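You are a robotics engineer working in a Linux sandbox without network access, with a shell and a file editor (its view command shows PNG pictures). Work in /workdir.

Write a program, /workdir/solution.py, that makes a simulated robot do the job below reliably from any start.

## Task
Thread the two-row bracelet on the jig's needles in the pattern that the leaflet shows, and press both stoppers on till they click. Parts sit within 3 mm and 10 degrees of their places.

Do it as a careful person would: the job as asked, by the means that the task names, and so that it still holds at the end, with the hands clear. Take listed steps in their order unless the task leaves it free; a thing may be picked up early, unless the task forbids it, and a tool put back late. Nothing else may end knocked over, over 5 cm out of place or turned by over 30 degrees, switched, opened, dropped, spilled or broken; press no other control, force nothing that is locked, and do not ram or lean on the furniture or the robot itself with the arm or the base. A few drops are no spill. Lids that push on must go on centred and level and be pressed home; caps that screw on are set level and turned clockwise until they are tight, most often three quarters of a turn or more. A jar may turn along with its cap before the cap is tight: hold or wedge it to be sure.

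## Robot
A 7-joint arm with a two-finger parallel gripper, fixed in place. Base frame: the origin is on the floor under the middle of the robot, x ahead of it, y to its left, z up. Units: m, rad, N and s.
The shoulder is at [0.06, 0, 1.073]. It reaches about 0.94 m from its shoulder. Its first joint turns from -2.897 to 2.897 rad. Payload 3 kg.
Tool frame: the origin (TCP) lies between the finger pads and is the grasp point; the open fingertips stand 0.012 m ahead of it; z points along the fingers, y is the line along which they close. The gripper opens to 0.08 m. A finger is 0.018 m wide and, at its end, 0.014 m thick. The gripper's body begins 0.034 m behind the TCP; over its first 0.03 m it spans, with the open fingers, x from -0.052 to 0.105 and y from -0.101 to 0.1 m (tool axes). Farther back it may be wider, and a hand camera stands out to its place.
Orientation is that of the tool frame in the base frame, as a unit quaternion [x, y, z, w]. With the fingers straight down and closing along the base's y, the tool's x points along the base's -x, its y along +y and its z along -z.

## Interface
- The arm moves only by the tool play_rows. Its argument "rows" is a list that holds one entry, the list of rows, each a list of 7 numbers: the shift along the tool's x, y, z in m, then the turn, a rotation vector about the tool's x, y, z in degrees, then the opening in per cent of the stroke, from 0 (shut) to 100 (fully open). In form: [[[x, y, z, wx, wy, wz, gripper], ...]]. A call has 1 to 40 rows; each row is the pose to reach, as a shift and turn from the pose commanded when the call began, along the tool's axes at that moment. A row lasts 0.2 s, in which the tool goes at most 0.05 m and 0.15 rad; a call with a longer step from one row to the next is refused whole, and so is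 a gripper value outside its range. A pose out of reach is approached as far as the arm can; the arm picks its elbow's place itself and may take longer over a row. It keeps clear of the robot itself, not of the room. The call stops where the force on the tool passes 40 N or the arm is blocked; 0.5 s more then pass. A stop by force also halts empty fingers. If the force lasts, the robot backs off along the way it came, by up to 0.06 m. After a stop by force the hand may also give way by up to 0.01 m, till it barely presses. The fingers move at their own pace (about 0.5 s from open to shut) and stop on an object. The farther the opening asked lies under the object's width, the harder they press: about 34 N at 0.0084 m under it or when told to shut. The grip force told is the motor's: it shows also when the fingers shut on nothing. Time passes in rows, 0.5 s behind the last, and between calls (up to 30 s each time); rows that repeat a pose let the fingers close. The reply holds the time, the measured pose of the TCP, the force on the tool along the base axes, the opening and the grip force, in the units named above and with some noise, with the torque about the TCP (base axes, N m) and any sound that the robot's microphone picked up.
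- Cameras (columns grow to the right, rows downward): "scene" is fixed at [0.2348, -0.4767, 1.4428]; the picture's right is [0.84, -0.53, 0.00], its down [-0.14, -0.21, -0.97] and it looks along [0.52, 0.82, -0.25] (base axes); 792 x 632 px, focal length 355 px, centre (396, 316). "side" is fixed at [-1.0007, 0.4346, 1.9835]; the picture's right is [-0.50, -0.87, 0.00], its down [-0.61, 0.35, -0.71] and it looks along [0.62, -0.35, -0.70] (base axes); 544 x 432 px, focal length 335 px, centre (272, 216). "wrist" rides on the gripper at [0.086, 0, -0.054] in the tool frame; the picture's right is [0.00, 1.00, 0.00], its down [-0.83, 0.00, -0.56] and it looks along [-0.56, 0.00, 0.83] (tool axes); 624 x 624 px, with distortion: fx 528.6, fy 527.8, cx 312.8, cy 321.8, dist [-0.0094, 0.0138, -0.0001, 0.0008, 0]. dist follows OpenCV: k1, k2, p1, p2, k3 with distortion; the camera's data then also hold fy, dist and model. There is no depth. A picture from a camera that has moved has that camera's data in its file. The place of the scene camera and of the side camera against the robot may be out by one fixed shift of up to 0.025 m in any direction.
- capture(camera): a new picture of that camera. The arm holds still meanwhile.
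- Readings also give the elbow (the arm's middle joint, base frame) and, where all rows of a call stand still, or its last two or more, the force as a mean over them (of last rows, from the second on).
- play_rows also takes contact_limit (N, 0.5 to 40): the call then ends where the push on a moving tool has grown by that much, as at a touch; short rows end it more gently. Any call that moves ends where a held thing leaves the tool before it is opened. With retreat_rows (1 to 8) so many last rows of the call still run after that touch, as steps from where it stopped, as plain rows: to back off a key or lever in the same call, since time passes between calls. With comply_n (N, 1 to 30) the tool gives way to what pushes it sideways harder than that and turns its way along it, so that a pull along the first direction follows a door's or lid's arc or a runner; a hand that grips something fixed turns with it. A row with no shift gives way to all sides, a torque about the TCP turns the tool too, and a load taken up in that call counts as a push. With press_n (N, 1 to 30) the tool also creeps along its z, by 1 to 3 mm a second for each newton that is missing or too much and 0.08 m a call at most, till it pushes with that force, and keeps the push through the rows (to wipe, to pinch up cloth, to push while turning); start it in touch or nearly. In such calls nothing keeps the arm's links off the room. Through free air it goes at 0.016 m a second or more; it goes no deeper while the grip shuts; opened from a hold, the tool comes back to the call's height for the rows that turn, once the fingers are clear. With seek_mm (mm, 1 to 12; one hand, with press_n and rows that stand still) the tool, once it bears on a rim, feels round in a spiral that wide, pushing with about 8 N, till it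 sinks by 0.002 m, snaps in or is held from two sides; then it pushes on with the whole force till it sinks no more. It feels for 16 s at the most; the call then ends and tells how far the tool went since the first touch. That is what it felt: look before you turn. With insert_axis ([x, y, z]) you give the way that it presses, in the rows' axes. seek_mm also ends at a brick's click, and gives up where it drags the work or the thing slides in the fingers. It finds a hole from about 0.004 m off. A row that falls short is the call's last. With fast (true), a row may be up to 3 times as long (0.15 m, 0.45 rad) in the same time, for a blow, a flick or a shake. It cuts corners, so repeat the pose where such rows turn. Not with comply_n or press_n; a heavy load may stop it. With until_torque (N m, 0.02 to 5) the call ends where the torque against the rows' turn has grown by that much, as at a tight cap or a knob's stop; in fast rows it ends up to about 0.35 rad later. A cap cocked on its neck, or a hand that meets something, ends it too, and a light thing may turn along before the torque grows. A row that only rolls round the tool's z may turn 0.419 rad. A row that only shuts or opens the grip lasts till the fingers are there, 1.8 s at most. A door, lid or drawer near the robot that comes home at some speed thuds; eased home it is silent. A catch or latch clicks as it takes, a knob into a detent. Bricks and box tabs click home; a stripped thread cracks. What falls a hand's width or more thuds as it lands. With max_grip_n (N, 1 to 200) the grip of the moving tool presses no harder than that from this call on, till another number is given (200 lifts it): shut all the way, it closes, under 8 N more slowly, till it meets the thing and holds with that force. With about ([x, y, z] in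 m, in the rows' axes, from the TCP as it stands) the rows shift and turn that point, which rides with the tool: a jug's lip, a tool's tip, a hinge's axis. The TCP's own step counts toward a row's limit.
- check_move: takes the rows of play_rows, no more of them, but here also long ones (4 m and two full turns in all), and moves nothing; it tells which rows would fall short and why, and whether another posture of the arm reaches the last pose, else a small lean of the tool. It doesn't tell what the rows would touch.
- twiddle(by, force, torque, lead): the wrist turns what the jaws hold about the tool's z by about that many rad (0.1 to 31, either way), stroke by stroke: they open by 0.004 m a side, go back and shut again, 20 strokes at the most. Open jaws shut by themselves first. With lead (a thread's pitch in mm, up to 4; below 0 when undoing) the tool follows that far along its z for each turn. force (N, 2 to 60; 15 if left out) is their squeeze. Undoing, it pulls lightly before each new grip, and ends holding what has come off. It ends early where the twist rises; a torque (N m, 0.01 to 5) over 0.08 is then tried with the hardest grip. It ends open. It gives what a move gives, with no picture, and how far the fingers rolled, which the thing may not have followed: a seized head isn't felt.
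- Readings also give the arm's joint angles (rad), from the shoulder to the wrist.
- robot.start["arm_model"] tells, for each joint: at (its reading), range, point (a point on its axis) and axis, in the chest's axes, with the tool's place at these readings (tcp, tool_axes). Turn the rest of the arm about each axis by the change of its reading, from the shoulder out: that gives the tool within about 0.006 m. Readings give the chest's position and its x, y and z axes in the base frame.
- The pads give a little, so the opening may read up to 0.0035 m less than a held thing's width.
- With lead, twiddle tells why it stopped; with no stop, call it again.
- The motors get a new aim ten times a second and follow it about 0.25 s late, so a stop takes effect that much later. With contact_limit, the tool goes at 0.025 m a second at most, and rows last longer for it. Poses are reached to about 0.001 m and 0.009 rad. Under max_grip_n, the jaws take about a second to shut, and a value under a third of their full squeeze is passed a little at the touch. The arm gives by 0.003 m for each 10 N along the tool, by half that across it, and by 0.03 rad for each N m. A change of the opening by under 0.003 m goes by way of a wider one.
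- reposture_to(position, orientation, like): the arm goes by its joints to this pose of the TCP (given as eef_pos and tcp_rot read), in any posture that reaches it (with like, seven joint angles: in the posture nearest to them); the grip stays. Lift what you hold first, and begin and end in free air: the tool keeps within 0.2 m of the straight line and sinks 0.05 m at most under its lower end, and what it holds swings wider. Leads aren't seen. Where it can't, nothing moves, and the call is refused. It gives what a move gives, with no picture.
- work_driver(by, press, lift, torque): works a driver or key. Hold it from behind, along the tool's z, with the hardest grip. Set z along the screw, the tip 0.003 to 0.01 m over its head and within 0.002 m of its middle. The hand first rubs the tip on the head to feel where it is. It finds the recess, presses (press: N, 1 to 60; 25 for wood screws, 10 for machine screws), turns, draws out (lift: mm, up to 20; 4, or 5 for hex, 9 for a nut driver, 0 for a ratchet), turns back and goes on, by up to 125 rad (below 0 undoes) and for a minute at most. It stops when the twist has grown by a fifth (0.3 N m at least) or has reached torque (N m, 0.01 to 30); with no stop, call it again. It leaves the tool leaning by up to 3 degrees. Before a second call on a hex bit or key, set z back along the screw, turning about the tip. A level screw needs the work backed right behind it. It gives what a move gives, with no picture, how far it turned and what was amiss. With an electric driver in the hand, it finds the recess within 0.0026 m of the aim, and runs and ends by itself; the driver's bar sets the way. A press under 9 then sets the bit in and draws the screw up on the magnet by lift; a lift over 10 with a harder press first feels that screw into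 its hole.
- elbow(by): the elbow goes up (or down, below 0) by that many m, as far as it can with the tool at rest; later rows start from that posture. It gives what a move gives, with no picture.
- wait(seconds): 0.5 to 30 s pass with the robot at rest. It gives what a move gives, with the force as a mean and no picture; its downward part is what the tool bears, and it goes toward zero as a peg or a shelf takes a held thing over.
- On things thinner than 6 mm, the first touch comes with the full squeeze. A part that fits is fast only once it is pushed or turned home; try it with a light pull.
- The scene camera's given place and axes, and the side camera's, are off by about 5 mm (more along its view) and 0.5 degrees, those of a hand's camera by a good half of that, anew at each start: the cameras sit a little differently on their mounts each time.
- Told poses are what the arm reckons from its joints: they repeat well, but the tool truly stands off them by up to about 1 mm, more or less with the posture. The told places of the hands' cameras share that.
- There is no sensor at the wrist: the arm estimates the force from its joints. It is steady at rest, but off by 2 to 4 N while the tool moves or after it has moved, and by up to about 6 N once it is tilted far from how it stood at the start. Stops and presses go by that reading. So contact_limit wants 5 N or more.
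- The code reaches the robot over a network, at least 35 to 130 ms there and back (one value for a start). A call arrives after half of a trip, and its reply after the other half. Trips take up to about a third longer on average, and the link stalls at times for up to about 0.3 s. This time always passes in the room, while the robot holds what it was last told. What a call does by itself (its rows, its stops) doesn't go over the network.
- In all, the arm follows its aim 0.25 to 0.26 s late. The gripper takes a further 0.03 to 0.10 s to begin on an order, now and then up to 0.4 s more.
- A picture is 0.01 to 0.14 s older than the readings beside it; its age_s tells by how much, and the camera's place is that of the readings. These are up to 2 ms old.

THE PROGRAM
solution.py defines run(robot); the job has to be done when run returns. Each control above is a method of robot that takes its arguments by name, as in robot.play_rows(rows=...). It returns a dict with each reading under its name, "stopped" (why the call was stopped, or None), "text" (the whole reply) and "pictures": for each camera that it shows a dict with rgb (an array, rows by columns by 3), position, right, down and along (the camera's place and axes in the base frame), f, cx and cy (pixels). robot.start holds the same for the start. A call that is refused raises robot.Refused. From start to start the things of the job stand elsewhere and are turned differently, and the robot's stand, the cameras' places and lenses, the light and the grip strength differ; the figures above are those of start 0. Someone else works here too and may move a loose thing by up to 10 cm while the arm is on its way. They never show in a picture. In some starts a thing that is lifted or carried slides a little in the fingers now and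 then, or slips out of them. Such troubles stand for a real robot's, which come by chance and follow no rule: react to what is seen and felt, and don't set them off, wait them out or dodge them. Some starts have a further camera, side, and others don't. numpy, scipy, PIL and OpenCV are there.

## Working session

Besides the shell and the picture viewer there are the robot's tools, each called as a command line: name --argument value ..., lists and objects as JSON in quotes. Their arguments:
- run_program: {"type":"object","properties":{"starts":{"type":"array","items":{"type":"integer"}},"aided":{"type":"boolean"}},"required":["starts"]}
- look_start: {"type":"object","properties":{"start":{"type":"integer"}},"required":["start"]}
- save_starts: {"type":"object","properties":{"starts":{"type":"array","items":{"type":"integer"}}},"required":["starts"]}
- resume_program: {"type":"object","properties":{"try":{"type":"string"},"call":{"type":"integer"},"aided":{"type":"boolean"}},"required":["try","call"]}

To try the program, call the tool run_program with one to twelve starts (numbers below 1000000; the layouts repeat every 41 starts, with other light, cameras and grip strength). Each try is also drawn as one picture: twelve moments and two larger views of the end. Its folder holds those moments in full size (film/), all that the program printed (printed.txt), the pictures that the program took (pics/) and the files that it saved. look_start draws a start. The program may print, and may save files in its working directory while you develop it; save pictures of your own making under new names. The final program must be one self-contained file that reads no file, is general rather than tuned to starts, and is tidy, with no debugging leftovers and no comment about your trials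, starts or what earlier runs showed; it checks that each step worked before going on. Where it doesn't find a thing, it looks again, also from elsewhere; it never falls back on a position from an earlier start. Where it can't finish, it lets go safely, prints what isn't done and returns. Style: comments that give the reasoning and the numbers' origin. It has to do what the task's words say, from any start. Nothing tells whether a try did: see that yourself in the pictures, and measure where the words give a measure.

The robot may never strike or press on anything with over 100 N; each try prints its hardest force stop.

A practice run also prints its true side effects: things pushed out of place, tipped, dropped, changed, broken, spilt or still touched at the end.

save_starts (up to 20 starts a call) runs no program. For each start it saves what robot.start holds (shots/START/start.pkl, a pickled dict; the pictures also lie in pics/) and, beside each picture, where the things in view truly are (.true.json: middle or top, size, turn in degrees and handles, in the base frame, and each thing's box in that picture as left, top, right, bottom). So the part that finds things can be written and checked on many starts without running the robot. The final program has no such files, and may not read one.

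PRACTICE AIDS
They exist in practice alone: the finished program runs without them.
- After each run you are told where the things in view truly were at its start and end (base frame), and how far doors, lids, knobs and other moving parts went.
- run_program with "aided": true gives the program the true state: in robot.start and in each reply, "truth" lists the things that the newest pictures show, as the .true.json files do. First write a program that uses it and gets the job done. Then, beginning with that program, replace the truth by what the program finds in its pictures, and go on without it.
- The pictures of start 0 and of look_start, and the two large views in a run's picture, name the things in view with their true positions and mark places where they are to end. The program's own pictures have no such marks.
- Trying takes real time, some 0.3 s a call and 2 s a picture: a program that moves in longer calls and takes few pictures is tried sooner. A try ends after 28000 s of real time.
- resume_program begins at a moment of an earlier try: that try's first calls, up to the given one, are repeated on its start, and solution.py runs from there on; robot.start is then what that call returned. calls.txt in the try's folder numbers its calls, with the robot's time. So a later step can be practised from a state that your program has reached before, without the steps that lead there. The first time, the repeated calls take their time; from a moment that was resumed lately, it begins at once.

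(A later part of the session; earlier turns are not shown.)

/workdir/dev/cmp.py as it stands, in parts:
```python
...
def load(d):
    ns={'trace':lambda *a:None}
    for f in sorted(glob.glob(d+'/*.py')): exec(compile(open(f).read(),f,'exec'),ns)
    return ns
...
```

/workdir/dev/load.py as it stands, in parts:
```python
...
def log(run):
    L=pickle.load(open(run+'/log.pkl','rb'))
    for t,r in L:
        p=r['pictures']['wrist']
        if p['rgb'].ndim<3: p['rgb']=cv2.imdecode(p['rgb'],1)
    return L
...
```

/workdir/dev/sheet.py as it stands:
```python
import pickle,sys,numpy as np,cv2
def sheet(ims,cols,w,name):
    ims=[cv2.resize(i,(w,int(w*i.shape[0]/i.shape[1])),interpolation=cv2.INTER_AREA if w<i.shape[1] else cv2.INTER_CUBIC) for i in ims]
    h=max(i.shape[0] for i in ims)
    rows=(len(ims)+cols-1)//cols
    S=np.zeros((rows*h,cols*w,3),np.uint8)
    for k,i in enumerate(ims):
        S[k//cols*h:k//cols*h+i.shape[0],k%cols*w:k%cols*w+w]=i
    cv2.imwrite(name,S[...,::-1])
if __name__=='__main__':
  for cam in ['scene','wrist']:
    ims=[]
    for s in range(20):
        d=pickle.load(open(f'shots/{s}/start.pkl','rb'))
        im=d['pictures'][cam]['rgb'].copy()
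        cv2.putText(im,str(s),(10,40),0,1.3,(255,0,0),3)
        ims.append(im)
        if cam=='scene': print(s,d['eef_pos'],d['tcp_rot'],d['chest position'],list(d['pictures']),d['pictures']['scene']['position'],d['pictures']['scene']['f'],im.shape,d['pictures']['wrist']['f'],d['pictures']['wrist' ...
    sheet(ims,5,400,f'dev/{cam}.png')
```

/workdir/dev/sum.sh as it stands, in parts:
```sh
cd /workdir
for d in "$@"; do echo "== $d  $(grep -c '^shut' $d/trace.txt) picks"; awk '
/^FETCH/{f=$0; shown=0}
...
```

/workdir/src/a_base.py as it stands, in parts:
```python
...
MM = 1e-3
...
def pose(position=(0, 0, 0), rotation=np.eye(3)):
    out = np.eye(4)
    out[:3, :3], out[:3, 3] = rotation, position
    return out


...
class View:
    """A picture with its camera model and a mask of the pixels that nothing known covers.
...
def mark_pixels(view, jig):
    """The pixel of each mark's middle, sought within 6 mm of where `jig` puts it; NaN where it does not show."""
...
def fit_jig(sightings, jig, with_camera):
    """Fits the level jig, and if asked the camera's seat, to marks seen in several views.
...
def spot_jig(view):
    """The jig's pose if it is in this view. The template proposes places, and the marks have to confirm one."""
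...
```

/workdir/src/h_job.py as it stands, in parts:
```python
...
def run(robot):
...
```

```bash
cd /workdir; grep ^jig runs/0{2[5-9],3?}_*/trace.txt | sed 's/runs\///; s/\/trace.txt//' ; cat dev/load.py dev/devhead.py dev/devtail.py dev/mk.sh dev/final.sh; ls dev
```

```text
025_start23:jig [0.5  0.14 0.74] 0.07889668029381644 0.3059426698525919 [5, 5, 5, 5, 0, 0, 4, 5, 5]
025_start24:jig [0.57 0.14 0.74] -0.19668671662846604 0.3394990208849612 [5, 5, 4, 5, 0, 0, 0, 1, 0]
025_start25:jig [0.64 0.07 0.74] 0.46953234705261926 0.27424428039524884 [5, 5, 5, 5, 5, 5, 5, 5, 5]
025_start26:jig [0.61 0.04 0.74] 0.1808797550005778 0.280898701441812 [5, 5, 5, 5, 5, 5, 5, 5, 5]
025_start27:jig [ 0.51 -0.21  0.74] -44.972780580437956 0.3173637998201661 [5, 5, 5, 5, 1, 4, 5, 5, 5]
025_start6:jig [0.36 0.46 0.74] 45.49607838714466 0.3498170186550934 [5, 5, 5, 5, 5, 5, 5, 5, 5]
026_start0:jig [0.41 0.51 0.74] 45.15762569335496 0.450602003170961 [5, 5, 5, 5, 5, 5, 5, 5, 5]
026_start19:jig [ 0.45 -0.41  0.74] -44.66303694602176 0.3745409935765455 [5, 5, 5, 5, 5, 4, 2, 5, 5]
026_start24:jig [0.57 0.14 0.74] 0.09121810178395393 0.34786817808986564 [5, 5, 1, 5, 0, 0, 0, 4, 0]
026_start3:jig [0.61 0.04 0.74] -0.021737227668250453 0.3038059894611296 [5, 5, 5, 5, 5, 5, 5, 5, 5]
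026_start7:jig [ 0.41 -0.41  0.74] -45.05408313600132 0.25868504659806774 [5, 5, 5, 5, 5, 5, 5, 5, 5]
026_start9:jig [ 0.51 -0.21  0.74] -45.27496790849342 0.4400372869922974 [5, 5, 5, 5, 5, 5, 5, 5, 5]
027_start0:jig [0.41 0.51 0.74] 45.21162451072674 0.39732937763395915 [5, 5, 5, 5, 5, 5, 5, 5, 5]
027_start19:jig [ 0.45 -0.41  0.74] -44.96510282215362 0.2994789547692897 [5, 5, 5, 5, 5, 4, 0, 5, 5]
027_start24:jig [0.57 0.14 0.74] 0.02662183162889498 0.3069900642916553 [5, 5, 1, 5, 0, 0, 0, 2, 0]
027_start3:jig [0.61 0.04 0.74] 0.0424330483404506 0.33722091515500496 [5, 5, 5, 5, 5, 5, 5, 5, 5]
027_start7:jig [ 0.41 -0.41  0.74] -45.02604641588602 0.2976862966056081 [5, 5, 5, 5, 5, 5, 5, 5, 5]
028_start10:jig [0.54 0.03 0.74] 0.3827624030248894 0.3873882049992489 [5, 5, 5, 5, 0, 5, 5, 5, 5]
028_start20:jig [0.43 0.21 0.74] -0.05145032278592081 0.36574541787703196 [5, 5, 5, 5, 5, 5, 5, 5, 5]
028_start4:jig [0.41 0.41 0.74] 45.33576635969358 0.26862867843753263 [5, 5, 5, 5, 5, 5, 5, 5, 5]
028_start7:jig [ 0.41 -0.41  0.74] -45.2349074362481 0.3287984073546518 [5, 5, 5, 5, 5, 5, 5, 5, 5]
029_start41:jig [0.41 0.51 0.74] 45.03622002340012 0.24483787503230817 [5, 5, 5, 5, 5, 5, 5, 5, 5]
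029_start49:jig [0.25 0.46 0.74] 44.83924919848426 0.3132959734266775 [5, 5, 5, 5, 5, 5, 5, 5, 5]
030_start42:jig [0.57 0.07 0.74] 0.049997904620428656 0.3467921308500243 [5, 5, 5, 5, 5, 4, 5, 5, 5]
030_start43:jig [0.35 0.46 0.74] 44.6719096995082 0.3075198458570378 [5, 5, 5, 5, 5, 5, 5, 5, 5]
030_start44:jig [0.61 0.04 0.74] 0.33824145112398873 0.3076448797952997 [5, 5, 5, 5, 5, 5, 5, 5, 5]
030_start45:jig [0.41 0.41 0.74] 44.8461709740081 0.2664911623819851 [5, 5, 5, 5, 5, 5, 5, 5, 5]
030_start46:jig [0.5  0.28 0.74] 0.22440953716763729 0.2638308189683979 [5, 5, 5, 5, 5, 5, 5, 5, 5]
030_start47:jig [0.36 0.45 0.74] 45.329321330145135 0.3978234274577885 [5, 5, 5, 5, 0, 0, 3, 1, 4]
030_start48:jig [ 0.41 -0.41  0.74] -44.987378935673966 0.34815145889373006 [5, 5, 5, 5, 5, 5, 5, 5, 5]
030_start49:jig [0.25 0.46 0.74] 44.978855279264394 0.290235495105728 [5, 5, 5, 5, 5, 5, 5, 5, 5]
030_start50:jig [ 0.51 -0.21  0.74] -45.03439829460032 0.404539204381618 [5, 5, 5, 5, 5, 5, 5, 5, 5]
030_start51:jig [0.54 0.04 0.74] -0.24372077200745365 0.34128406857626675 [5, 5, 5, 5, 5, 5, 5, 5, 5]
030_start52:jig [0.57 0.14 0.74] -0.24026783209218774 0.446699273623578 [5, 5, 5, 5, 5, 5, 5, 5, 5]
030_start53:jig [0.54 0.04 0.74] 0.052824178277025256 0.2656300613413061 [5, 5, 5, 5, 5, 5, 5, 5, 5]
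031_start54:jig [0.36 0.46 0.74] 44.88465345743198 0.3970978870774638 [5, 5, 5, 5, 5, 5, 5, 5, 5]
031_start55:jig [0.61 0.04 0.74] 0.17579190595272345 0.28692581049245247 [5, 5, 5, 5, 5, 5, 5, 5, 5]
031_start56:jig [ 0.5  -0.07  0.74] 0.02095573149234313 0.4292864065228783 [5, 5, 5, 5, 5, 5, 5, 5, 5]
031_start57:jig [0.61 0.11 0.74] 0.3239434351641924 0.4496320541532139 [5, 5, 5, 5, 5, 5, 5, 5, 5]
031_start58:jig [0.57 0.07 0.74] 0.19002954133312253 0.3871644411692202 [5, 5, 5, 5, 3, 5, 5, 5, 5]
031_start59:jig [0.41 0.41 0.74] 45.26000419667676 0.22500242282418073 [5, 5, 5, 5, 5, 5, 5, 5, 5]
031_start60:jig [ 0.46 -0.41  0.74] -44.87790223502393 0.3103473991518278 [5, 5, 5, 5, 5, 5, 5, 5, 5]
031_start61:jig [0.43 0.21 0.74] -0.3980776452751187 0.5126673461604648 [5, 5, 5, 5, 1, 5, 5, 5, 5]
031_start62:jig [0.5  0.14 0.74] -0.03697902231193597 0.28689738603739895 [5, 5, 5, 5, 5, 5, 5, 5, 5]
031_start63:jig [0.61 0.04 0.74] 0.2714221984322241 0.34147744382084 [5, 5, 5, 5, 5, 5, 5, 5, 5]
031_start64:jig [0.5  0.14 0.74] -0.0041729970761873805 3.960784676432268 [5, 5, 4, 5, 0, 1, 0, 5, 0]
031_start65:jig [0.57 0.14 0.74] -0.1318439453359556 0.42699393339137587 [5, 5, 5, 5, 5, 5, 5, 5, 5]
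import glob,sys,pickle,json,time,re
sys.path.insert(0,'dev')
from sheet import sheet
def trace(*a): pass
for f in sorted(glob.glob('src/*.py')): exec(compile(open(f).read(),f,'exec'))
np.set_printoptions(precision=2,suppress=True,linewidth=180)
def truth(s):
    T={}
    for c in ['scene','wrist','side']:
        for t in json.load(open(f'shots/{s}/pics/000_{c}.true.json'))['things']: T[tuple(t['centre'])]=t
    return list(T.values())
def draw(im,view,part,k=1,col=(255,0,255)):
    for p in view.project(apply(part.frame,part.outline(view)[0])): cv2.circle(im,(int((p[0]+.5)*k*16-8),int((p[1]+.5)*k*16-8)),12,col,-1,cv2.LINE_AA,4)
def crop(view,part,r=40,size=200,text='',col=(255,0,255)):
    k=size/(2*r);c=np.round(view.project(part.at)).astype(int)
    im=cv2.getRectSubPix(view.rgb.astype(np.uint8),(2*r,2*r),(c[0]-0.5,c[1]-0.5));im=cv2.resize(im,(size,size),interpolation=cv2.INTER_CUBIC)
    for p in view.project(apply(part.frame,part.outline(view)[0])):
        q=(p-(c-r)+.5)*k-.5; cv2.circle(im,(int(q[0]*16),int(q[1]*16)),10,col,-1,cv2.LINE_AA,4)
    for i,t in enumerate(text.split('\n')): cv2.putText(im,t,(2,12+13*i),0,0.42,(255,255,0),1)
    return im
def log(run):
    L=pickle.load(open(run+'/log.pkl','rb'))
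    for t,r in L:
        p=r['pictures']['wrist']
        if p['rgb'].ndim<3: p['rgb']=cv2.imdecode(p['rgb'],1)
    return L
def getview(r,margin=3):
    v=View(r['pictures']['wrist'],r['fix']); v.tool=r['aim']
    for b in box_corners(fingers(r['opening'])): v.cover(apply(v.tool,b),margin)
    return v
def getroom(L):
    room=Room(L[0][1]['jig'],L[0][1]['white']); room.trays=L[0][1]['trays']; return room
import pickle, sys, time
LOG = []
TRACE = open("trace.txt", "w", buffering=1)
np.set_printoptions(precision=2, suppress=True, linewidth=200)
def trace(*a): print(*a, file=TRACE)
def dump():
    out = []
    for tag, r in LOG:
        r = dict(r); p = dict(r["pictures"]["wrist"]); p["rgb"] = cv2.imencode(".jpg", np.asarray(p["rgb"]), [cv2.IMWRITE_JPEG_QUALITY, 97, cv2.IMWRITE_JPEG_SAMPLING_FACTOR, cv2.IMWRITE_JPEG_SAMPLING_FACTOR_444])[1]
        r["pictures"] = {"wrist": p}; out.append((tag, r))
    pickle.dump(out, open("log.pkl", "wb"))
def tagof():
    f = sys._getframe(2); v = f.f_locals; name = f.f_code.co_name
    kind = v.get("kind") or getattr(v.get("held") or v.get("part") or getattr(v.get("grasp"), "part", None), "kind", "")
    name = {"find_jig": "search", "calibrate": "cal", "read_pattern": "leaf", "survey": "sur", "check": {"approach": "look"}.get(f.f_back.f_code.co_name, "drag"), "straddle": "down", "measure_held": "shut", "follow_slide": "above", "in_place": "front"}.get(name, name)
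    return f"{kind}_{name}" if kind else name


_run = run
def run(robot):
    try:
        _run(robot)
    finally:
        dump()
cd /workdir; cat src/a_base.py dev/devhead.py src/[b-z]_*.py dev/devtail.py > solution.py; python -m py_compile solution.py
cd /workdir; cat src/[a-z]_*.py | grep -v '# DEV$' > ${1:-solution.py}; python -m py_compile ${1:-solution.py}
__pycache__
a.png
a.py
b.png
base.py
c2.py
call.py
carry.py
cmp.py
colrep.py
cols.pkl
colstat.pkl
colstat.py
cover.py
det.pkl
devhead.py
devtail.py
dr.py
drops.py
drops2.py
drops3.py
endcheck.py
exp1.py
exp2.py
final.py
final.sh
geo.py
h.py
heldview.py
joints.py
lib0.py
load.py
mk.sh
mkx.sh
mos.py
plans.py
restore.py
rooms.pkl
rows.pkl
rows2.pkl
rows3.pkl
scene.png
sheet.py
show.py
sol012.py
src012
src021
src025
src030
stereo.py
sub.py
sum.sh
surcheck.py
t.py
t2.py
topple.py
truthat.py
why.py
wrist.png
x_press_only.py
```

```bash
cd /workdir; cat > dev/calcheck.py <<'EOF'
exec(open('dev/load.py').read())
from multiprocessing import Pool
def one(run):
    L=log(run)
    se=[r for t,r in L if t=='search']; cal=[r for t,r in L if t=='cal']
    if len(cal)<9: return None
    out=[]
    rng=np.random.default_rng(int(run.split('start')[1]))
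    for trial in range(3):
        err=np.eye(4) if trial==0 else pose(rng.normal(0,2*MM,3),Rotation.from_rotvec(rng.normal(0,0.004,3)).as_matrix())
        def mk(r,fix):
            v=View(r['pictures']['wrist'],np.eye(4)); v.told=v.told@err; v.frame=v.told@fix; return v
        jig=spot_jig(mk(se[-2],np.eye(4)))
        if jig is None: out.append('nojig'); continue
        fix=np.eye(4); S=[]
        for r in cal:
            v=mk(r,fix); S.append((v,mark_pixels(v,jig)))
            jig,fix,miss=fit_jig(S,jig,True)
        c1=''.join(str(int(np.isfinite(m[:,0]).sum())) for _,m in S); j1,f1,m1=jig,fix,miss
        for v,_ in S: v.frame=v.told@fix
        S=[(v,mark_pixels(v,jig)) for v,_ in S]
        jig,fix,miss=fit_jig(S,jig,True)
        c2=''.join(str(int(np.isfinite(m[:,0]).sum())) for _,m in S)
        tot=err@fix
        out.append(f"{c1} {m1:.2f} {c2} {miss:.2f} d={np.linalg.norm(j1[:3,3]-jig[:3,3])*1e3:.2f}"+(f" fix={tot[:3,3]*1e3} {np.degrees(Rotation.from_matrix(tot[:3,:3]).as_rotvec())} z={jig[2,3]*1e3:.1f}" if trial==0 else ''))
    return run[5:]+' '+' | '.join(out)
with Pool(6) as p:
    for o in p.imap(one,sys.argv[1:]):
        if o: print(o)
EOF
nproc; time OMP_NUM_THREADS=1 python dev/calcheck.py runs/03[01]_* runs/027_start24 runs/026_start24 runs/025_start23
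```

```text
2
030_start42 555555555 0.35 555555555 0.32 d=0.02 fix=[-1.92  0.4  -5.07] [ 0.06 -0.03  0.06] z=740.2 | 555555555 0.35 555555555 0.33 d=0.01 | 555555555 0.34 555555555 0.32 d=0.03
030_start43 555555555 0.31 555555555 0.30 d=0.01 fix=[-0.55 -0.55 -4.46] [-0.26  0.01  0.17] z=740.3 | 555555555 0.30 555555555 0.30 d=0.02 | 555555555 0.32 555555555 0.30 d=0.01
030_start44 555555555 0.33 555555555 0.33 d=0.00 fix=[ 2.14 -2.43  1.44] [ 0.17  0.06 -0.12] z=739.8 | 555555555 0.32 555555555 0.33 d=0.02 | 555555555 0.32 555555555 0.33 d=0.01
030_start45 555555555 0.27 555555555 0.27 d=0.04 fix=[-0.14  0.67 -1.93] [0.   0.2  0.16] z=740.5 | 555555555 0.27 555555555 0.27 d=0.02 | 555555555 0.28 555555555 0.28 d=0.05
030_start46 555555555 0.26 555555555 0.27 d=0.01 fix=[-0.9   0.52  3.2 ] [-0.06  0.18 -0.1 ] z=740.2 | 555555555 0.28 555555555 0.28 d=0.01 | 555555555 0.27 555555555 0.27 d=0.01
030_start47 555555555 0.44 555555555 0.43 d=0.00 fix=[2.12 0.9  1.59] [-0.42  0.16  0.04] z=741.1 | 555555555 0.41 555555555 0.43 d=0.02 | 555555555 0.43 555555555 0.44 d=0.01
030_start48 555555555 0.36 555555555 0.35 d=0.01 fix=[ 2.78 -0.18 -2.31] [-0.37 -0.04 -0.18] z=740.1 | 555555555 0.36 555555555 0.36 d=0.01 | 555555555 0.37 555555555 0.35 d=0.01
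030_start49 555555555 0.28 555555555 0.28 d=0.03 fix=[-2.41 -0.26 -2.98] [-0.27  0.18 -0.18] z=740.9 | 555555555 0.30 555555555 0.28 d=0.04 | 555555555 0.29 555555555 0.28 d=0.03
030_start50 555555555 0.41 555555555 0.41 d=0.02 fix=[ 0.51  0.62 -2.59] [-0.41  0.06 -0.13] z=741.3 | 555555555 0.41 555555555 0.41 d=0.01 | 555555555 0.41 555555555 0.41 d=0.01
030_start51 555555555 0.35 555555555 0.37 d=0.01 fix=[-2.36 -1.87  3.4 ] [-0.15  0.13  0.11] z=741.8 | 555555555 0.36 555555555 0.37 d=0.02 | 555555555 0.37 555555555 0.37 d=0.02
030_start52 555555555 0.45 555555555 0.46 d=0.01 fix=[ 1.89 -0.05  1.22] [-0.14 -0.15  0.06] z=740.3 | 555555555 0.45 555555555 0.46 d=0.00 | 555555555 0.46 555555555 0.46 d=0.01
030_start53 555555555 0.24 555555555 0.25 d=0.01 fix=[-0.01  2.34 -6.51] [-0.04  0.31 -0.4 ] z=740.7 | 555555555 0.27 555555555 0.26 d=0.01 | 555555555 0.27 555555555 0.26 d=0.01
031_start54 555555555 0.39 555555555 0.39 d=0.00 fix=[ 1.52 -1.54  6.18] [-0.09 -0.1  -0.01] z=740.6 | 555555555 0.39 555555555 0.40 d=0.02 | 555555555 0.40 555555555 0.40 d=0.02
031_start55 555555555 0.28 555555555 0.28 d=0.05 fix=[-0.33 -0.29 -2.88] [-0.04  0.32 -0.15] z=740.3 | 555555555 0.30 555555555 0.29 d=0.01 | 555555555 0.30 555555555 0.29 d=0.04
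031_start56 555555555 0.44 555555555 0.45 d=0.02 fix=[-0.09 -0.25  2.65] [-0.38 -0.02  0.05] z=740.2 | 555555555 0.44 555555555 0.45 d=0.01 | 555555555 0.46 555555555 0.45 d=0.03
031_start57 555555555 0.47 555555555 0.45 d=0.02 fix=[-1.62 -2.98 -0.01] [-0.39 -0.02 -0.12] z=740.5 | 555555555 0.46 555555555 0.46 d=0.01 | 555555555 0.46 555555555 0.45 d=0.01
031_start58 555555555 0.38 555555555 0.37 d=0.02 fix=[2.04 0.98 0.64] [-0.4   0.03 -0.1 ] z=740.6 | 555555555 0.38 555555555 0.38 d=0.01 | 555555555 0.38 555555555 0.37 d=0.02
031_start59 555555555 0.28 555555555 0.26 d=0.02 fix=[-1.31 -1.78  4.21] [-0.05  0.5   0.  ] z=740.3 | 555555555 0.28 555555555 0.28 d=0.03 | 555555555 0.27 555555555 0.26 d=0.03
031_start60 555555555 0.32 555555555 0.33 d=0.01 fix=[-1.68 -1.11 -1.74] [-0.28  0.26 -0.1 ] z=740.0 | 555555555 0.32 555555555 0.33 d=0.01 | 555555555 0.31 555555555 0.33 d=0.01
031_start61 555555555 0.48 555555555 0.48 d=0.01 fix=[0.16 0.02 4.93] [-0.28  0.02  0.15] z=741.2 | 555555555 0.48 555555555 0.48 d=0.01 | 555555555 0.49 555555555 0.49 d=0.01
031_start62 555555555 0.30 555555555 0.28 d=0.02 fix=[-0.82  1.86 -6.35] [-0.22  0.01  0.06] z=740.4 | 555555555 0.30 555555555 0.28 d=0.01 | 555555555 0.30 555555555 0.28 d=0.03
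031_start63 555555555 0.40 555555555 0.39 d=0.04 fix=[1.76 1.3  1.97] [-0.21  0.05 -0.15] z=740.4 | 555555555 0.40 555555555 0.39 d=0.04 | 555555555 0.39 555555555 0.39 d=0.05
031_start64 555555555 1.15 554555555 0.27 d=0.02 fix=[ 2.49 -1.13 -8.35] [ 0.07  0.22 -0.14] z=740.2 | 555555555 0.31 554555555 0.26 d=0.02 | 554555555 0.27 554555555 0.26 d=0.02
031_start65 555555555 0.42 555555555 0.43 d=0.01 fix=[ 2.25 -2.61  3.57] [-0.08 -0.09  0.12] z=741.1 | 555555555 0.43 555555555 0.43 d=0.04 | 555555555 0.43 555555555 0.43 d=0.01
real	0m50.512s
user	1m36.948s
sys	0m2.833s
```

```bash
cd /workdir; grep -v '^  ' runs/031_start56/trace.txt | grep -v '^new\|^toppled' | tail -70 | cut -c1-220
```

```text
BLOCK gone [0.   0.09 0.51] 0.03
FETCH spacer [-67.48   0.24   4.  ] yaw=-98 pitch=-16 skew=0 w=39 aside=3.0 lift=0 slack=6.0 gap=10.5 body=18 reach=33 cost=4.9
seen True [-67.99   0.87   4.  ] 0.92 0.87 True
plan yaw=-92 pitch=-16 skew=6 w=39 aside=3.0 lift=0 slack=6.0 gap=14.7 body=22 reach=34 cost=5.0
down [-0.   -0.19 -0.47] 0.94
shut [ 4.16  0.48 11.82] moved [-0.63 -0.03  0.  ] 0.93 0.6
carry None
above [0.01 0.   0.04] 0.8
placed spacer -0.7 0.81 0.12
ELBOW [0.396, 0.112, -0.576, 1.88, 0.051, 1.52, -0.04]
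REPOSTURE [-0.108, 0.098, -0.052, 1.874, 0.003, 1.52, -0.002]
FETCH orange [-169.18   56.19    7.43] yaw=40 pitch=-16 skew=0 w=17 aside=0.0 lift=0 slack=6.0 gap=1000.0 body=28 reach=23 cost=1.6
seen True [-168.88   55.86    7.43] 0.93 0.9 True
plan yaw=40 pitch=-16 skew=0 w=17 aside=0.0 lift=0 slack=6.0 gap=1000.0 body=28 reach=24 cost=1.6
down [-0.    0.18 -0.03] 0.89
shut [0.21 0.64 8.22] moved [-0.    0.14  0.22] 0.9 0.51
carry [-40. 170.  48.]
above [ 0.04 -0.    0.15] 0.0
placed orange 0.2 0.77 0.26
FETCH cream [-138.64  358.13    7.43] yaw=65 pitch=0 skew=0 w=17 aside=0.0 lift=0 slack=6.0 gap=5.2 body=38 reach=93 cost=0.3
seen True [-138.55  358.11    7.43] 0.67 0.95 True
plan yaw=65 pitch=0 skew=0 w=17 aside=0.0 lift=0 slack=6.0 gap=5.1 body=47 reach=93 cost=0.3
down [ 0.    0.21 -0.51] 0.75
shut [0.24 0.42 6.85] moved [-0.   -0.09  0.32] 0.63 0.89
carry [-40. 150.  48.]
above [ 0.    0.   -0.06] 0.0
placed cream -1.1 0.73 0.06
FETCH spacer [ 149.03 -243.1     4.  ] yaw=-57 pitch=0 skew=-20 w=12 aside=0.0 lift=0 slack=6.0 gap=13.8 body=25 reach=123 cost=2.0
lost spacer [ 149.03 -243.1     4.  ]
seen False [ 149.03 -243.1     4.  ] 0.84 0.85 True
drag plan spacer [195.  45.   0.   0.] 2.5 2.3 [-30.   0.   0.]
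SHIFT spacer [ 207.8  -255.27    4.  ] [-30.   0.   0.]
lost spacer [ 207.8  -255.27    4.  ]
seen False [ 207.8  -255.27    4.  ] 0.9 0.88 True
ELBOW [-0.541, 0.101, 0.401, 1.887, -0.033, 1.506, 0.033]
REPOSTURE [-0.159, 0.094, 0.003, 1.881, -0.002, 1.511, 0.003]
RESURVEY spacer
drag plan spacer [195.  45.   0.   0.] 2.5 2.3 [-30.   0.   0.]
SHIFT spacer [ 207.81 -255.06    4.  ] [-30.   0.   0.]
lost spacer [ 207.81 -255.06    4.  ]
seen False [ 207.81 -255.06    4.  ] 0.83 0.92 True
ELBOW [-1.059, 0.162, 0.956, 1.88, -0.113, 1.52, 0.096]
REPOSTURE [-0.161, 0.096, 0.007, 1.876, -0.002, 1.518, 0.002]
RESURVEY spacer
drag plan spacer [195.  45.   0.   0.] 3.0 2.5 [-90.   0.   0.]
SHIFT spacer [ 208.62 -254.95    4.  ] [-90.   0.   0.]
lost spacer [ 208.62 -254.95    4.  ]
seen False [ 208.62 -254.95    4.  ] 0.87 0.92 True
ELBOW [-0.689, 0.11, 0.557, 1.883, -0.052, 1.51, 0.047]
REPOSTURE [-0.152, 0.099, -0.005, 1.873, 0.0, 1.522, 0.002]
RESURVEY spacer
drag plan spacer [195.  45.   0.   0.] 2.6 2.3 [-30.   0.   0.]
SHIFT spacer [ 208.49 -254.58    4.  ] [-30.   0.   0.]
lost spacer [ 208.49 -254.58    4.  ]
seen False [ 208.49 -254.58    4.  ] 0.85 0.92 True
ELBOW [-1.054, 0.154, 0.949, 1.888, -0.106, 1.508, 0.098]
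REPOSTURE [-0.164, 0.098, 0.007, 1.878, -0.002, 1.515, 0.003]
RESURVEY spacer
drag plan spacer [195.  45.   0.   0.] 2.6 2.3 [-30.   0.   0.]
SHIFT spacer [ 208.35 -254.7     4.  ] [-30.   0.   0.]
lost spacer [ 208.35 -254.7     4.  ]
seen False [ 208.35 -254.7     4.  ] 0.85 0.9 True
ELBOW [-0.909, 0.127, 0.791, 1.89, -0.077, 1.508, 0.072]
REPOSTURE [-0.183, 0.099, 0.026, 1.874, -0.002, 1.522, 0.003]
RESURVEY spacer
drag plan spacer [ 75.   -12.     0.08  -8.  ] 3.0 2.5 [-90.   0.   0.]
SHIFT spacer [ 209.01 -254.93    4.  ] [-90.   0.   0.]
seen True [ 207.97 -255.52    4.  ] 0.92 0.9 True
lost spacer [ 131.47 -255.52    4.  ]
seen False [ 131.47 -255.52    4.  ] 0.92 0.9 True
```

```bash
cd /workdir; cat dev/show.py; grep -n 'look' runs/031_start56/trace.txt | tail -45 | grep -v ' sur ' | cut -c1-150; python dev/show.py runs/031_start56 'drag' 4 400; grep -n 'drag\|SHIFT\|lost\|seen F' runs/031_start63/trace.txt | cut -c1-200
```

```text
exec(open('dev/load.py').read())
L=log(sys.argv[1]); ims=[]
for i,(tag,r) in enumerate(L):
    sel=sys.argv[2]
    if re.fullmatch(r'[\d,-]+',sel):
        if not any(int(s.split('-')[0])<=i<=int(s.split('-')[-1]) for s in sel.split(',')): continue
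    elif not re.search(sel,tag): continue
    im=r['pictures']['wrist']['rgb'].copy()
    if len(sys.argv)>5: x0,y0,x1,y1=map(int,sys.argv[5].split(',')); im=im[y0:y1,x0:x1].copy()
    cv2.putText(im,f'{i} {tag}',(5,22),0,0.7*im.shape[1]/624+0.15,(255,0,0),1+(im.shape[1]>400)); ims.append(im)
sheet(ims,int(sys.argv[3]),int(sys.argv[4]),'dev/a.png')
391:  look 87 above [0.66, -0.089, -0.845, 2.539, -0.113, 0.665, -1.674]
398:  look 88 cream_front [0.208, -0.368, -0.447, 2.824, -0.244, 0.403, -0.017]
402:  look 89 spacer_look [0.024, 0.74, -0.588, 1.71, 0.524, 0.85, -1.365]
409:  look 90 spacer_drag [-1.491, 1.344, 1.061, 1.733, -1.066, 0.279, -3.555]
439:  look 98 spacer_drag [-1.501, 1.363, 1.079, 1.728, -1.107, 0.293, -3.534]
466:  look 106 spacer_drag [-1.491, 1.353, 1.066, 1.728, -1.082, 0.281, -3.547]
494:  look 114 spacer_drag [-1.503, 1.37, 1.084, 1.726, -1.105, 0.297, -3.54]
524:  look 122 spacer_drag [-1.494, 1.358, 1.073, 1.726, -1.098, 0.288, -3.536]
555:  look 130 spacer_drag [-0.326, 0.805, -0.237, 1.461, 0.375, 1.112, -2.042]
562:  look 131 spacer_drag [-0.36, 0.593, -0.234, 1.84, 0.347, 0.951, -2.124]
396:drag plan spacer [270.  45.   0.   0.] 2.1 2.5 [-25.98 -15.     0.  ]
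397:SHIFT spacer [-21.85 -74.07   4.  ] [-25.98 -15.     0.  ]
399:  look 89 spacer_drag [-0.164, 0.496, -0.124, 2.089, 0.949, 1.087, 0.604]
400:lost spacer [-21.85 -74.07   4.  ]
401:seen False [-21.85 -74.07   4.  ] 0.83 0.94 True
420:drag plan spacer [270.  45.   0.   0.] 2.1 2.4 [-25.98 -15.     0.  ]
421:SHIFT spacer [-21.33 -74.32   4.  ] [-25.98 -15.     0.  ]
424:  look 97 spacer_drag [-0.066, 0.51, -0.227, 2.079, 0.995, 1.124, 0.576]
425:lost spacer [-21.33 -74.32   4.  ]
426:seen False [-21.33 -74.32   4.  ] 0.9 0.96 True
444:lost cream [-148.19  228.75    7.43]
445:drag plan spacer [ 90. -24.   0.   0.] 2.1 2.4 [-25.98 -15.     0.  ]
446:SHIFT spacer [-21.32 -74.53   4.  ] [-25.98 -15.     0.  ]
448:  look 105 spacer_drag [-0.159, 0.394, 0.01, 2.211, 0.656, 0.712, -2.26]
455:  look 106 spacer_drag [-0.211, 0.353, 0.028, 2.286, 0.66, 0.693, -2.307]
503:drag plan teal [60. 24.  0.  0.] 1.4 1.6 [-15.    25.98   0.  ]
504:SHIFT teal [-15.33  70.5    7.43] [-15.    25.98   0.  ]
506:  look 117 teal_drag [-0.161, 0.538, 0.461, 1.983, -0.593, 1.08, -0.375]
513:  look 118 teal_drag [-0.141, 0.531, 0.487, 2.009, -0.586, 1.079, -0.328]
```

View /workdir/dev/a.png

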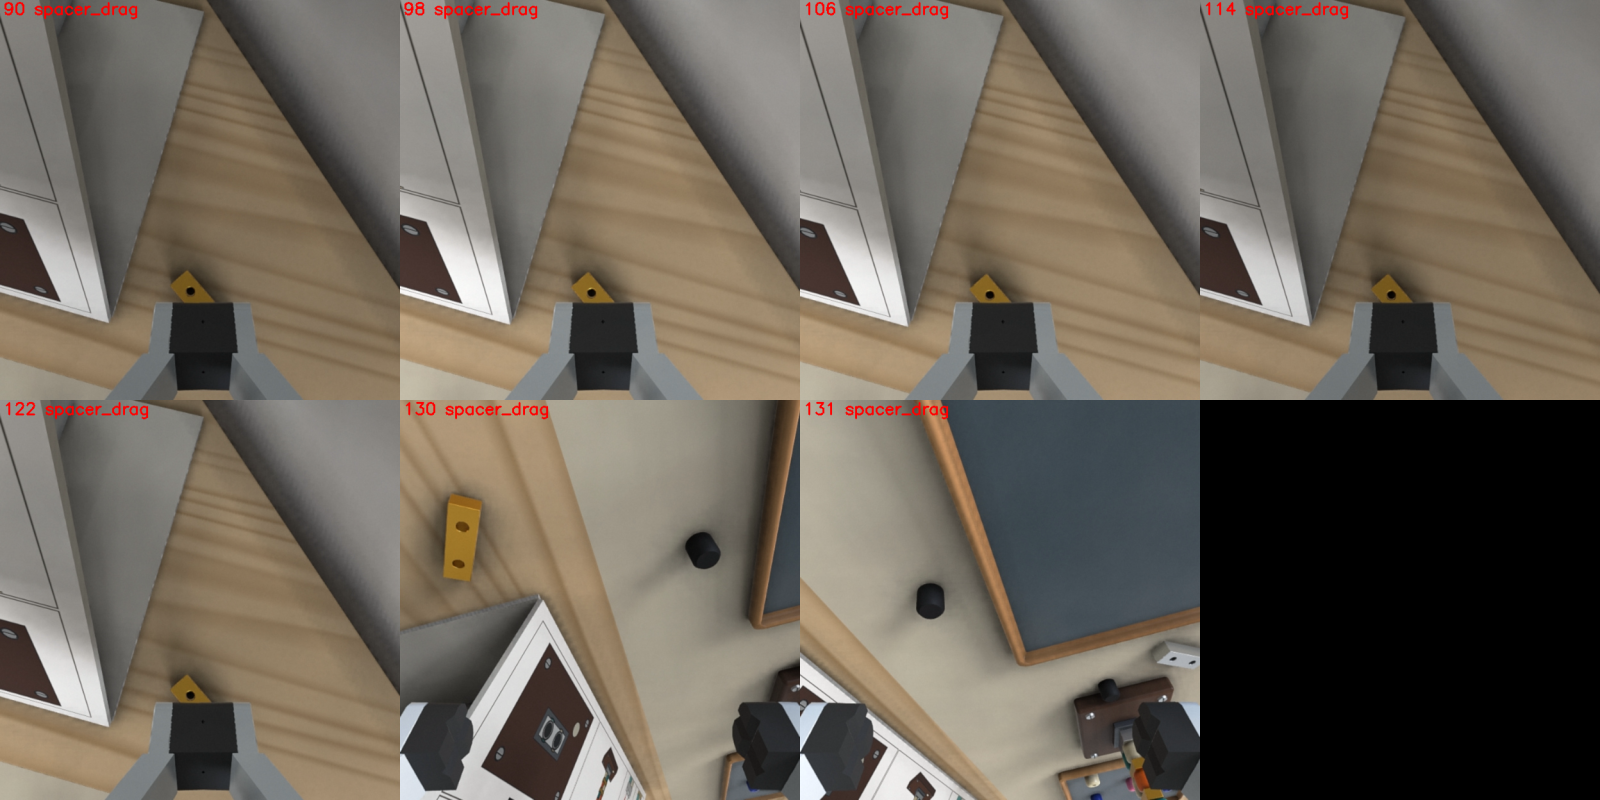

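```bash
cd /workdir; n=$(grep -n 'BLOCK 5.9' runs/031_start59/trace.txt | cut -d: -f1); sed -n "$((n-12)),$((n+16))p" runs/031_start59/trace.txt | cut -c1-260; echo; grep -n -B14 -A3 'MISS' runs/031_start61/trace.txt | grep -v '  play' | cut -c1-200 | head -90
```

```text
  play 1 [413.4 398.7 900.4] [ 0.1 -0.5  0.2] [-1.1, -1.4, 0.7] 0.0266 162.1 thud  None
  play 2 [413.4 398.7 955.3] [ 0.2 -0.2  0.4] [-0.4, -1.3, -1.2] 0.0266 163.1   None
  play 15 [346.1 345.6 931.8] [-0.5 -0.3  0.4] [-0.1, -1.5, -0.2] 0.0798 167.1   None
  look 32 cream_front [0.899, -0.122, -0.028, 2.724, -0.091, 0.279, 0.162]
placed cream 0.7 0.67 0.03
FETCH spacer [-143.03  -12.27    4.  ] yaw=-77 pitch=0 skew=0 w=12 aside=0.0 lift=0 slack=6.0 gap=15.3 body=28 reach=92 cost=0.4
  play 7 [313.7 295.7 854.4] [-0.5 -0.1 -0.5] [0.0, -0.7, 0.1] 0.0243 170.8   None
  look 33 spacer_look [0.995, 0.003, -0.133, 2.763, -0.007, 0.368, -0.152]
seen True [-143.5   -11.47    4.  ] 0.89 0.89 True
plan yaw=-77 pitch=0 skew=0 w=12 aside=0.0 lift=0 slack=6.0 gap=15.3 body=44 reach=92 cost=0.4
  play 2 [312.8 295.9 776.4] [0.2 0.2 0.4] [-1.5, -0.5, 0.6] 0.0243 173.6   None
  play 7 [312.8 295.9 754.4] [-0.2  0.2 -5.9] [-1.8, 0.6, 0.0] 0.0243 175.1   stopped in row 5: the force on the tool passed its limit at 40 N (the readings are from after the stop); the commanded pose is now the measured one
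BLOCK 5.9
FETCH spacer [ -42.6  -413.23    8.  ] yaw=-70 pitch=0 skew=0 w=12 aside=6.8 lift=0 slack=6.0 gap=4.4 body=34 reach=148 cost=0.8
  play 19 [672.   90.9 858.4] [ 0.3 -0.7 -0.1] [-0.9, -0.4, 0.0] 0.0243 179.9   None
  look 34 spacer_look [0.525, 0.543, -0.393, 1.944, 0.307, 0.717, -1.185]
seen True [ -42.77 -412.93    8.  ] 0.93 0.95 True
plan yaw=-70 pitch=0 skew=0 w=12 aside=2.3 lift=0 slack=6.0 gap=3.9 body=48 reach=147 cost=0.7
  play 2 [669.8  86.9 780.4] [-0.  -0.6  0.2] [-1.2, -0.1, -0.1] 0.0243 182.7   None
  play 7 [669.8  86.9 758.4] [0.5 0.1 0.2] [-0.6, -1.0, 0.9] 0.0243 184.7   None
  look 35 spacer_down [0.461, 0.742, -0.311, 1.913, 0.403, 0.546, -1.271]
down [-0.    0.63 -0.26] 0.93
  play 1 [669.2  86.8 758.6] [ 0.  -0.3  0.4] [-0.9, 0.0, 0.2] 0.011 187.0   None
  look 36 spacer_shut [0.461, 0.742, -0.311, 1.913, 0.403, 0.546, -1.271]
shut [ 1.7   0.41 10.56] moved [ 0.17  0.03 -0.  ] 0.88 0.84
carry [ -0. -90.  48.]
  play 21 [404.7 407.4 933.9] [-0.1 -0.8 -0.4] [0.5, -0.8, 1.2] 0.0114 193.2   None
  look 37 above [0.869, 0.148, 0.0, 2.267, -0.003, 0.721, -1.487]
above [ 0.   -0.   -0.18] 0.6

282-plan yaw=-30 pitch=-8 skew=0 w=17 aside=0.0 lift=0 slack=6.0 gap=25.4 body=28 reach=37 cost=0.8
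285-  look 63 teal_down [0.73, 1.182, 0.408, 1.127, -0.51, 0.785, 0.173]
286-down [ 0.   -0.13 -0.24] 0.86
288-  look 64 teal_shut [0.73, 1.182, 0.408, 1.127, -0.51, 0.785, 0.173]
289-shut [0.18 0.77 6.56] moved [-0.   -0.06  1.8 ] 0.8 0.87
290-carry [-40. 170.  48.]
292-  look 65 above [-0.428, -0.223, 0.972, 2.625, 0.525, 0.635, -1.45]
293-above [0. 0. 0.] 0.0
296:MISS 0.0 -0.8
298-carry None
299-  look 66 above [-0.417, -0.225, 0.969, 2.63, 0.529, 0.634, -1.45]
300-above [-0.01 -0.   -0.05] 0.0
303:MISS 0.0 -0.8
305-carry None
306-  look 67 above [-0.415, -0.223, 0.963, 2.628, 0.525, 0.632, -1.447]
307-above [-0.03 -0.   -0.19] 0.0
310:MISS 1.5 -0.6
312-carry None
313-  look 68 above [-0.41, -0.218, 0.958, 2.625, 0.522, 0.639, -1.443]
--
356-  look 76 spacer_down [-0.079, 0.567, 0.007, 2.229, -0.002, 0.34, -3.192]
357-down [-0.    0.41 -0.26] 0.88
359-  look 77 spacer_shut [-0.079, 0.567, 0.007, 2.229, -0.002, 0.34, -3.192]
360-shut [-3.58  0.93 10.25] moved [ 2.4   0.11 -0.  ] 0.5 0.11
361-carry [  40. -110.   48.]
364-  look 78 above [0.778, -0.129, -0.267, 2.623, -0.079, 0.642, -0.988]
365-above [ 0.03 -0.03 -3.37] 0.3
366-SLID
369:MISS 0.0 -2.2
371-carry None
372-  look 79 above [0.777, -0.129, -0.271, 2.627, -0.059, 0.635, -1.011]
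373-above [0. 0. 0.] 0.0
376:MISS 0.0 -2.3
378-carry None
379-  look 80 above [0.773, -0.131, -0.265, 2.634, -0.072, 0.627, -0.997]
380-above [-0.   -0.   -0.04] 0.2
383:MISS 1.5 -2.1
385-carry None
386-  look 81 above [0.773, -0.127, -0.265, 2.627, -0.058, 0.635, -1.009]
387-above [-0. -0. -0.] 0.7
390:MISS -1.5 -2.2
392-SET DOWN spacer [ -20.98 -243.55   14.67] 0.0
--
709-plan yaw=-75 pitch=-8 skew=0 w=14 aside=0.0 lift=0 slack=6.0 gap=10.7 body=15 reach=30 cost=2.6
712-  look 159 stopper_down [-1.227, -0.726, 2.171, 2.679, 1.785, 0.489, -0.932]
713-down [ 0.   -0.24  0.26] 0.85
715-  look 160 stopper_shut [-1.227, -0.726, 2.171, 2.679, 1.785, 0.489, -0.932]
716-shut [-0.54  0.83  8.79] moved [0.   0.01 1.89] 0.9 0.0
717-carry None
719-  look 161 above [-0.422, -0.257, 0.927, 2.649, 0.557, 0.661, -1.517]
720-above [-0.    0.   -0.01] 0.0
723:MISS 0.0 0.2
725-carry None
726-  look 162 above [-0.419, -0.262, 0.927, 2.651, 0.548, 0.665, -1.497]
727-above [-0.    0.   -0.03] 0.0
730:MISS 0.0 0.2
732-carry None
733-  look 163 above [-0.408, -0.257, 0.915, 2.653, 0.555, 0.66, -1.515]
734-above [-0.    0.   -0.02] 0.0
737:MISS 1.5 0.0
739-carry None
740-  look 164 above [-0.405, -0.253, 0.915, 2.649, 0.546, 0.66, -1.501]
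```

```bash
cd /workdir; cat dev/truthat.py dev/heldview.py; grep -n '^shut' runs/031_start61/trace.txt | cut -c1-120; sed -n '278,330p' runs/031_start61/trace.txt | cut -c1-200
```

```text
exec(open('dev/load.py').read())
L=pickle.load(open(sys.argv[1]+'/log.pkl','rb')); room=getroom(L)
last={}
for i,(t,r) in enumerate(L):
    if int(sys.argv[3])<=i<=int(sys.argv[4]):
        print(i,t,[ (room.local(x['centre'])*1e3).round().astype(int).tolist() for x in r.get('truth',[]) if re.search(sys.argv[2],x['name']) and np.linalg.norm(room.local(x['centre'])[:2])>0.02])
exec(open('dev/load.py').read())
L=log(sys.argv[1]); ims=[]
for i in map(int,sys.argv[3].split(',')):
    r=L[i][1]; v=getview(r,0); p=Part(sys.argv[2],v.tool@r['held'])
    ims.append(crop(v,p,110,520,str(i)))
    q=settle(v,p.copy(),[1.5*MM,0.3*MM,0,0,0,0.05],level_axes(v.tool)); print(i,(q.at-p.at)@level_axes(v.tool)*1e3,heading(q.frame[:3,0])-heading(p.frame[:3,0]),q.support,q.bore)
    q=settle(v,p.copy(),[1.5*MM,0.3*MM,1.5*MM,0.05,0.05,0.05],level_axes(v.tool),1500); print(i,(q.at-p.at)@level_axes(v.tool)*1e3,Rotation.from_matrix(q.frame[:3,:3]@p.frame[:3,:3].T).as_rotvec(degrees=True)@level_axes(v.tool),q.support,q.bore)
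    print([ (np.array(x['centre'])-p.at)@level_axes(v.tool)*1e3 for x in r['truth'] if np.linalg.norm(np.array(x['centre'])-p.at)<0.01],[(x['yaw'],x['tilt'],heading(p.frame[:3,0])) for x in r['truth'] if np.linalg.norm(np.array(x['centre'])-p.at)<0.01])
sheet(ims,len(ims),520,'dev/a.png')
70:shut [-0.19  0.67  8.66] moved [0.27 0.67 0.  ] 0.95 0.89
93:shut [-0.48  0.71  6.44] moved [-0.    0.04  0.17] 0.86 0.93
116:shut [0.18 0.9  6.52] moved [-0.    0.21  0.2 ] 0.62 0.78
143:shut [-1.62  0.82 11.07] moved [ 0.73  0.11 -0.  ] 0.87 0.83
167:shut [-0.75  0.86  6.96] moved [0.   0.09 0.17] 0.69 0.79
192:shut [0.03 0.85 6.86] moved [0.   0.03 0.25] 0.8 0.92
219:shut [-0.62  0.86 10.12] moved [0.4  0.03 0.  ] 0.91 0.94
242:shut [0.02 0.82 6.19] moved [ 0.   -0.03  0.04] 0.79 0.9
265:shut [-0.45  0.71  6.23] moved [ 0.   -0.13  0.03] 0.88 0.9
289:shut [0.18 0.77 6.56] moved [-0.   -0.06  1.8 ] 0.8 0.87
336:shut [-0.12  0.73  5.93] moved [-0.   -0.09  0.17] 0.78 0.84
360:shut [-3.58  0.93 10.25] moved [ 2.4   0.11 -0.  ] 0.5 0.11
427:shut [-1.02  0.85 10.67] moved [ 0.39  0.03 -0.  ] 0.9 0.9
450:shut [-0.48  0.83  6.85] moved [-0.    0.01  0.21] 0.76 0.74
474:shut [0.16 0.54 6.65] moved [ 0.   -0.29  0.06] 0.79 0.86
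501:shut [-4.49  0.59 11.58] moved [ 0.08 -0.23 -0.  ] 0.94 0.66
618:shut [1.13 0.64 6.83] moved [-0.   -0.18  0.39] 0.66 0.82
641:shut [-0.51  0.86  9.14] moved [-0.    0.04  0.08] 0.77 0.58
664:shut [-0.45  0.78 13.47] moved [ 0.41 -0.04  0.  ] 0.92 0.94
687:shut [ 0.29  0.82 11.11] moved [ 0.   -0.   -0.01] 0.86 0.0
716:shut [-0.54  0.83  8.79] moved [0.   0.01 1.89] 0.9 0.0
  play 16 [485.3 656.8 856.4] [-0.2 -1.7  1.8] [1.6, -0.7, 0.9] 0.0292 336.6   None
  play 3 [485.3 656.8 856.4] [ 0.3 -2.3  2.1] [0.0, -1.0, -0.5] 0.0292 337.7   None
  look 62 teal_look [0.682, 1.0, 0.466, 1.213, -0.485, 0.897, 0.168]
seen True [ 52.02 446.35   7.43] 0.9 0.95 True
plan yaw=-30 pitch=-8 skew=0 w=17 aside=0.0 lift=0 slack=6.0 gap=25.4 body=28 reach=37 cost=0.8
  play 2 [485.2 657.3 778.4] [0.4 0.1 0.4] [0.2, -0.6, -0.7] 0.0292 340.5   None
  play 7 [485.2 657.3 756.4] [ 0.1  0.1 -0.1] [0.0, -0.7, 0.7] 0.0292 342.4   None
  look 63 teal_down [0.73, 1.182, 0.408, 1.127, -0.51, 0.785, 0.173]
down [ 0.   -0.13 -0.24] 0.86
  play 1 [485.3 657.7 756.7] [ 0.5 -0.2 -0.1] [0.5, -1.0, -0.2] 0.0166 344.5   None
  look 64 teal_shut [0.73, 1.182, 0.408, 1.127, -0.51, 0.785, 0.173]
shut [0.18 0.77 6.56] moved [-0.   -0.06  1.8 ] 0.8 0.87
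carry [-40. 170.  48.]
  play 21 [431.5 221.5 934.1] [ 0.8 -1.3 -0.2] [0.5, -1.2, 0.4] 0.0166 350.6   None
  look 65 above [-0.428, -0.223, 0.972, 2.625, 0.525, 0.635, -1.45]
above [0. 0. 0.] 0.0
  play 1 [431.5 221.5 929.1] [0.4 0.2 0.1] [0.0, -0.9, 0.0] 0.0166 352.4   None
  play 8 [431.5 221.5 901.1] [ -3.3  -0.1 -25.5] [0.5, -1.0, -0.8] 0.0166 353.5   stopped in row 3: the force on the tool changed by as much as was asked; the commanded pose now lies on the row's line
MISS 0.0 -0.8
  play 1 [431.5 221.5 934.1] [-0.   1.1  0.3] [1.4, -1.2, -0.9] 0.0166 354.2   None
carry None
  look 66 above [-0.417, -0.225, 0.969, 2.63, 0.529, 0.634, -1.45]
above [-0.01 -0.   -0.05] 0.0
  play 1 [431.5 221.5 929.1] [ 0.3 -0.5 -0.5] [0.9, -0.4, 0.0] 0.0166 356.1   None
  play 8 [431.5 221.5 901.1] [ -3.2  -0.7 -25.6] [0.7, 0.0, -0.5] 0.0166 357.2   stopped in row 3: the force on the tool changed by as much as was asked; the commanded pose now lies on the row's line,
MISS 0.0 -0.8
  play 1 [431.5 221.5 934.1] [ 0.3 -0.1 -0.4] [1.9, 0.1, -0.3] 0.0166 357.9   None
carry None
  look 67 above [-0.415, -0.223, 0.963, 2.628, 0.525, 0.632, -1.447]
above [-0.03 -0.   -0.19] 0.0
  play 1 [431.5 223.  929.1] [ 0.8 -0.4  0.8] [0.7, -0.7, -0.3] 0.0166 359.8   None
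  play 8 [431.5 223.  901.1] [ -3.5  -0.3 -25.3] [-1.2, -0.8, 2.4] 0.0166 360.8   stopped in row 2: the force on the tool changed by as much as was asked; the commanded pose now lies on the row's line
MISS 1.5 -0.6
  play 1 [431.5 223.  934.1] [-0.1  0.6 -0.2] [0.9, -0.9, -0.7] 0.0166 361.6   None
carry None
  look 68 above [-0.41, -0.218, 0.958, 2.625, 0.522, 0.639, -1.443]
above [-0.02  0.   -0.16] 0.0
  play 1 [431.5 220.  929.1] [ 0.6 -0.2 -0. ] [1.1, -0.6, 0.2] 0.0166 363.4   None
  play 8 [431.5 220.  901.1] [ 2.1 -0.2 -0.4] [0.8, -5.6, 1.4] 0.0166 365.6   None
  play 1 [431.5 220.  901.1] [ 2.1 -0.2 -0.3] [0.3, -0.6, -0.2] 0.0265 366.9   None
  play 2 [431.5 220.  956.2] [ 0.2 -0.   0.4] [0.9, 0.0, -1.3] 0.0265 367.9   None
  play 15 [379.3 212.4 958.2] [-0.  -0.6  0.3] [-0.2, -0.3, -0.5] 0.08 371.8   None
  look 69 teal_front [-0.372, -0.784, 1.178, 2.812, 0.922, 0.688, 0.017]
placed teal 0.5 0.91 0.07
  play 9 [ 502.6  253.4 1081.2] [-0.5  0.2 -0.1] [0.6, -0.9, -1.4] 0.08 375.4   None
ELBOW [-1.48, -0.262, 1.904, 1.871, 0.201, 1.539, -0.168]
REPOSTURE [0.483, 0.093, 0.038, 1.88, -0.003, 1.515, 0.007]
FETCH orange [-140.35  288.73    7.43] yaw=-65 pitch=0 skew=0 w=17 aside=0.0 lift=0 slack=6.0 gap=5.1 body=34 reach=75 cost=0.3
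  play 13 [292.3 502.  855.3] [ 1.7 -0.1 -1. ] [0.5, -0.5, -0.1] 0.0292 384.3   None
  look 70 orange_look [0.878, 0.365, 0.251, 2.213, -0.155, 0.581, 0.806]
seen True [-139.67  287.82    7.43] 0.92 0.92 True
plan yaw=-70 pitch=0 skew=0 w=17 aside=0.0 lift=0 slack=6.0 gap=6.3 body=47 reach=70 cost=0.3
  play 2 [293.  501.1 777.3] [0.  0.2 0.1] [1.3, -0.3, 0.2] 0.0292 387.0   None
```

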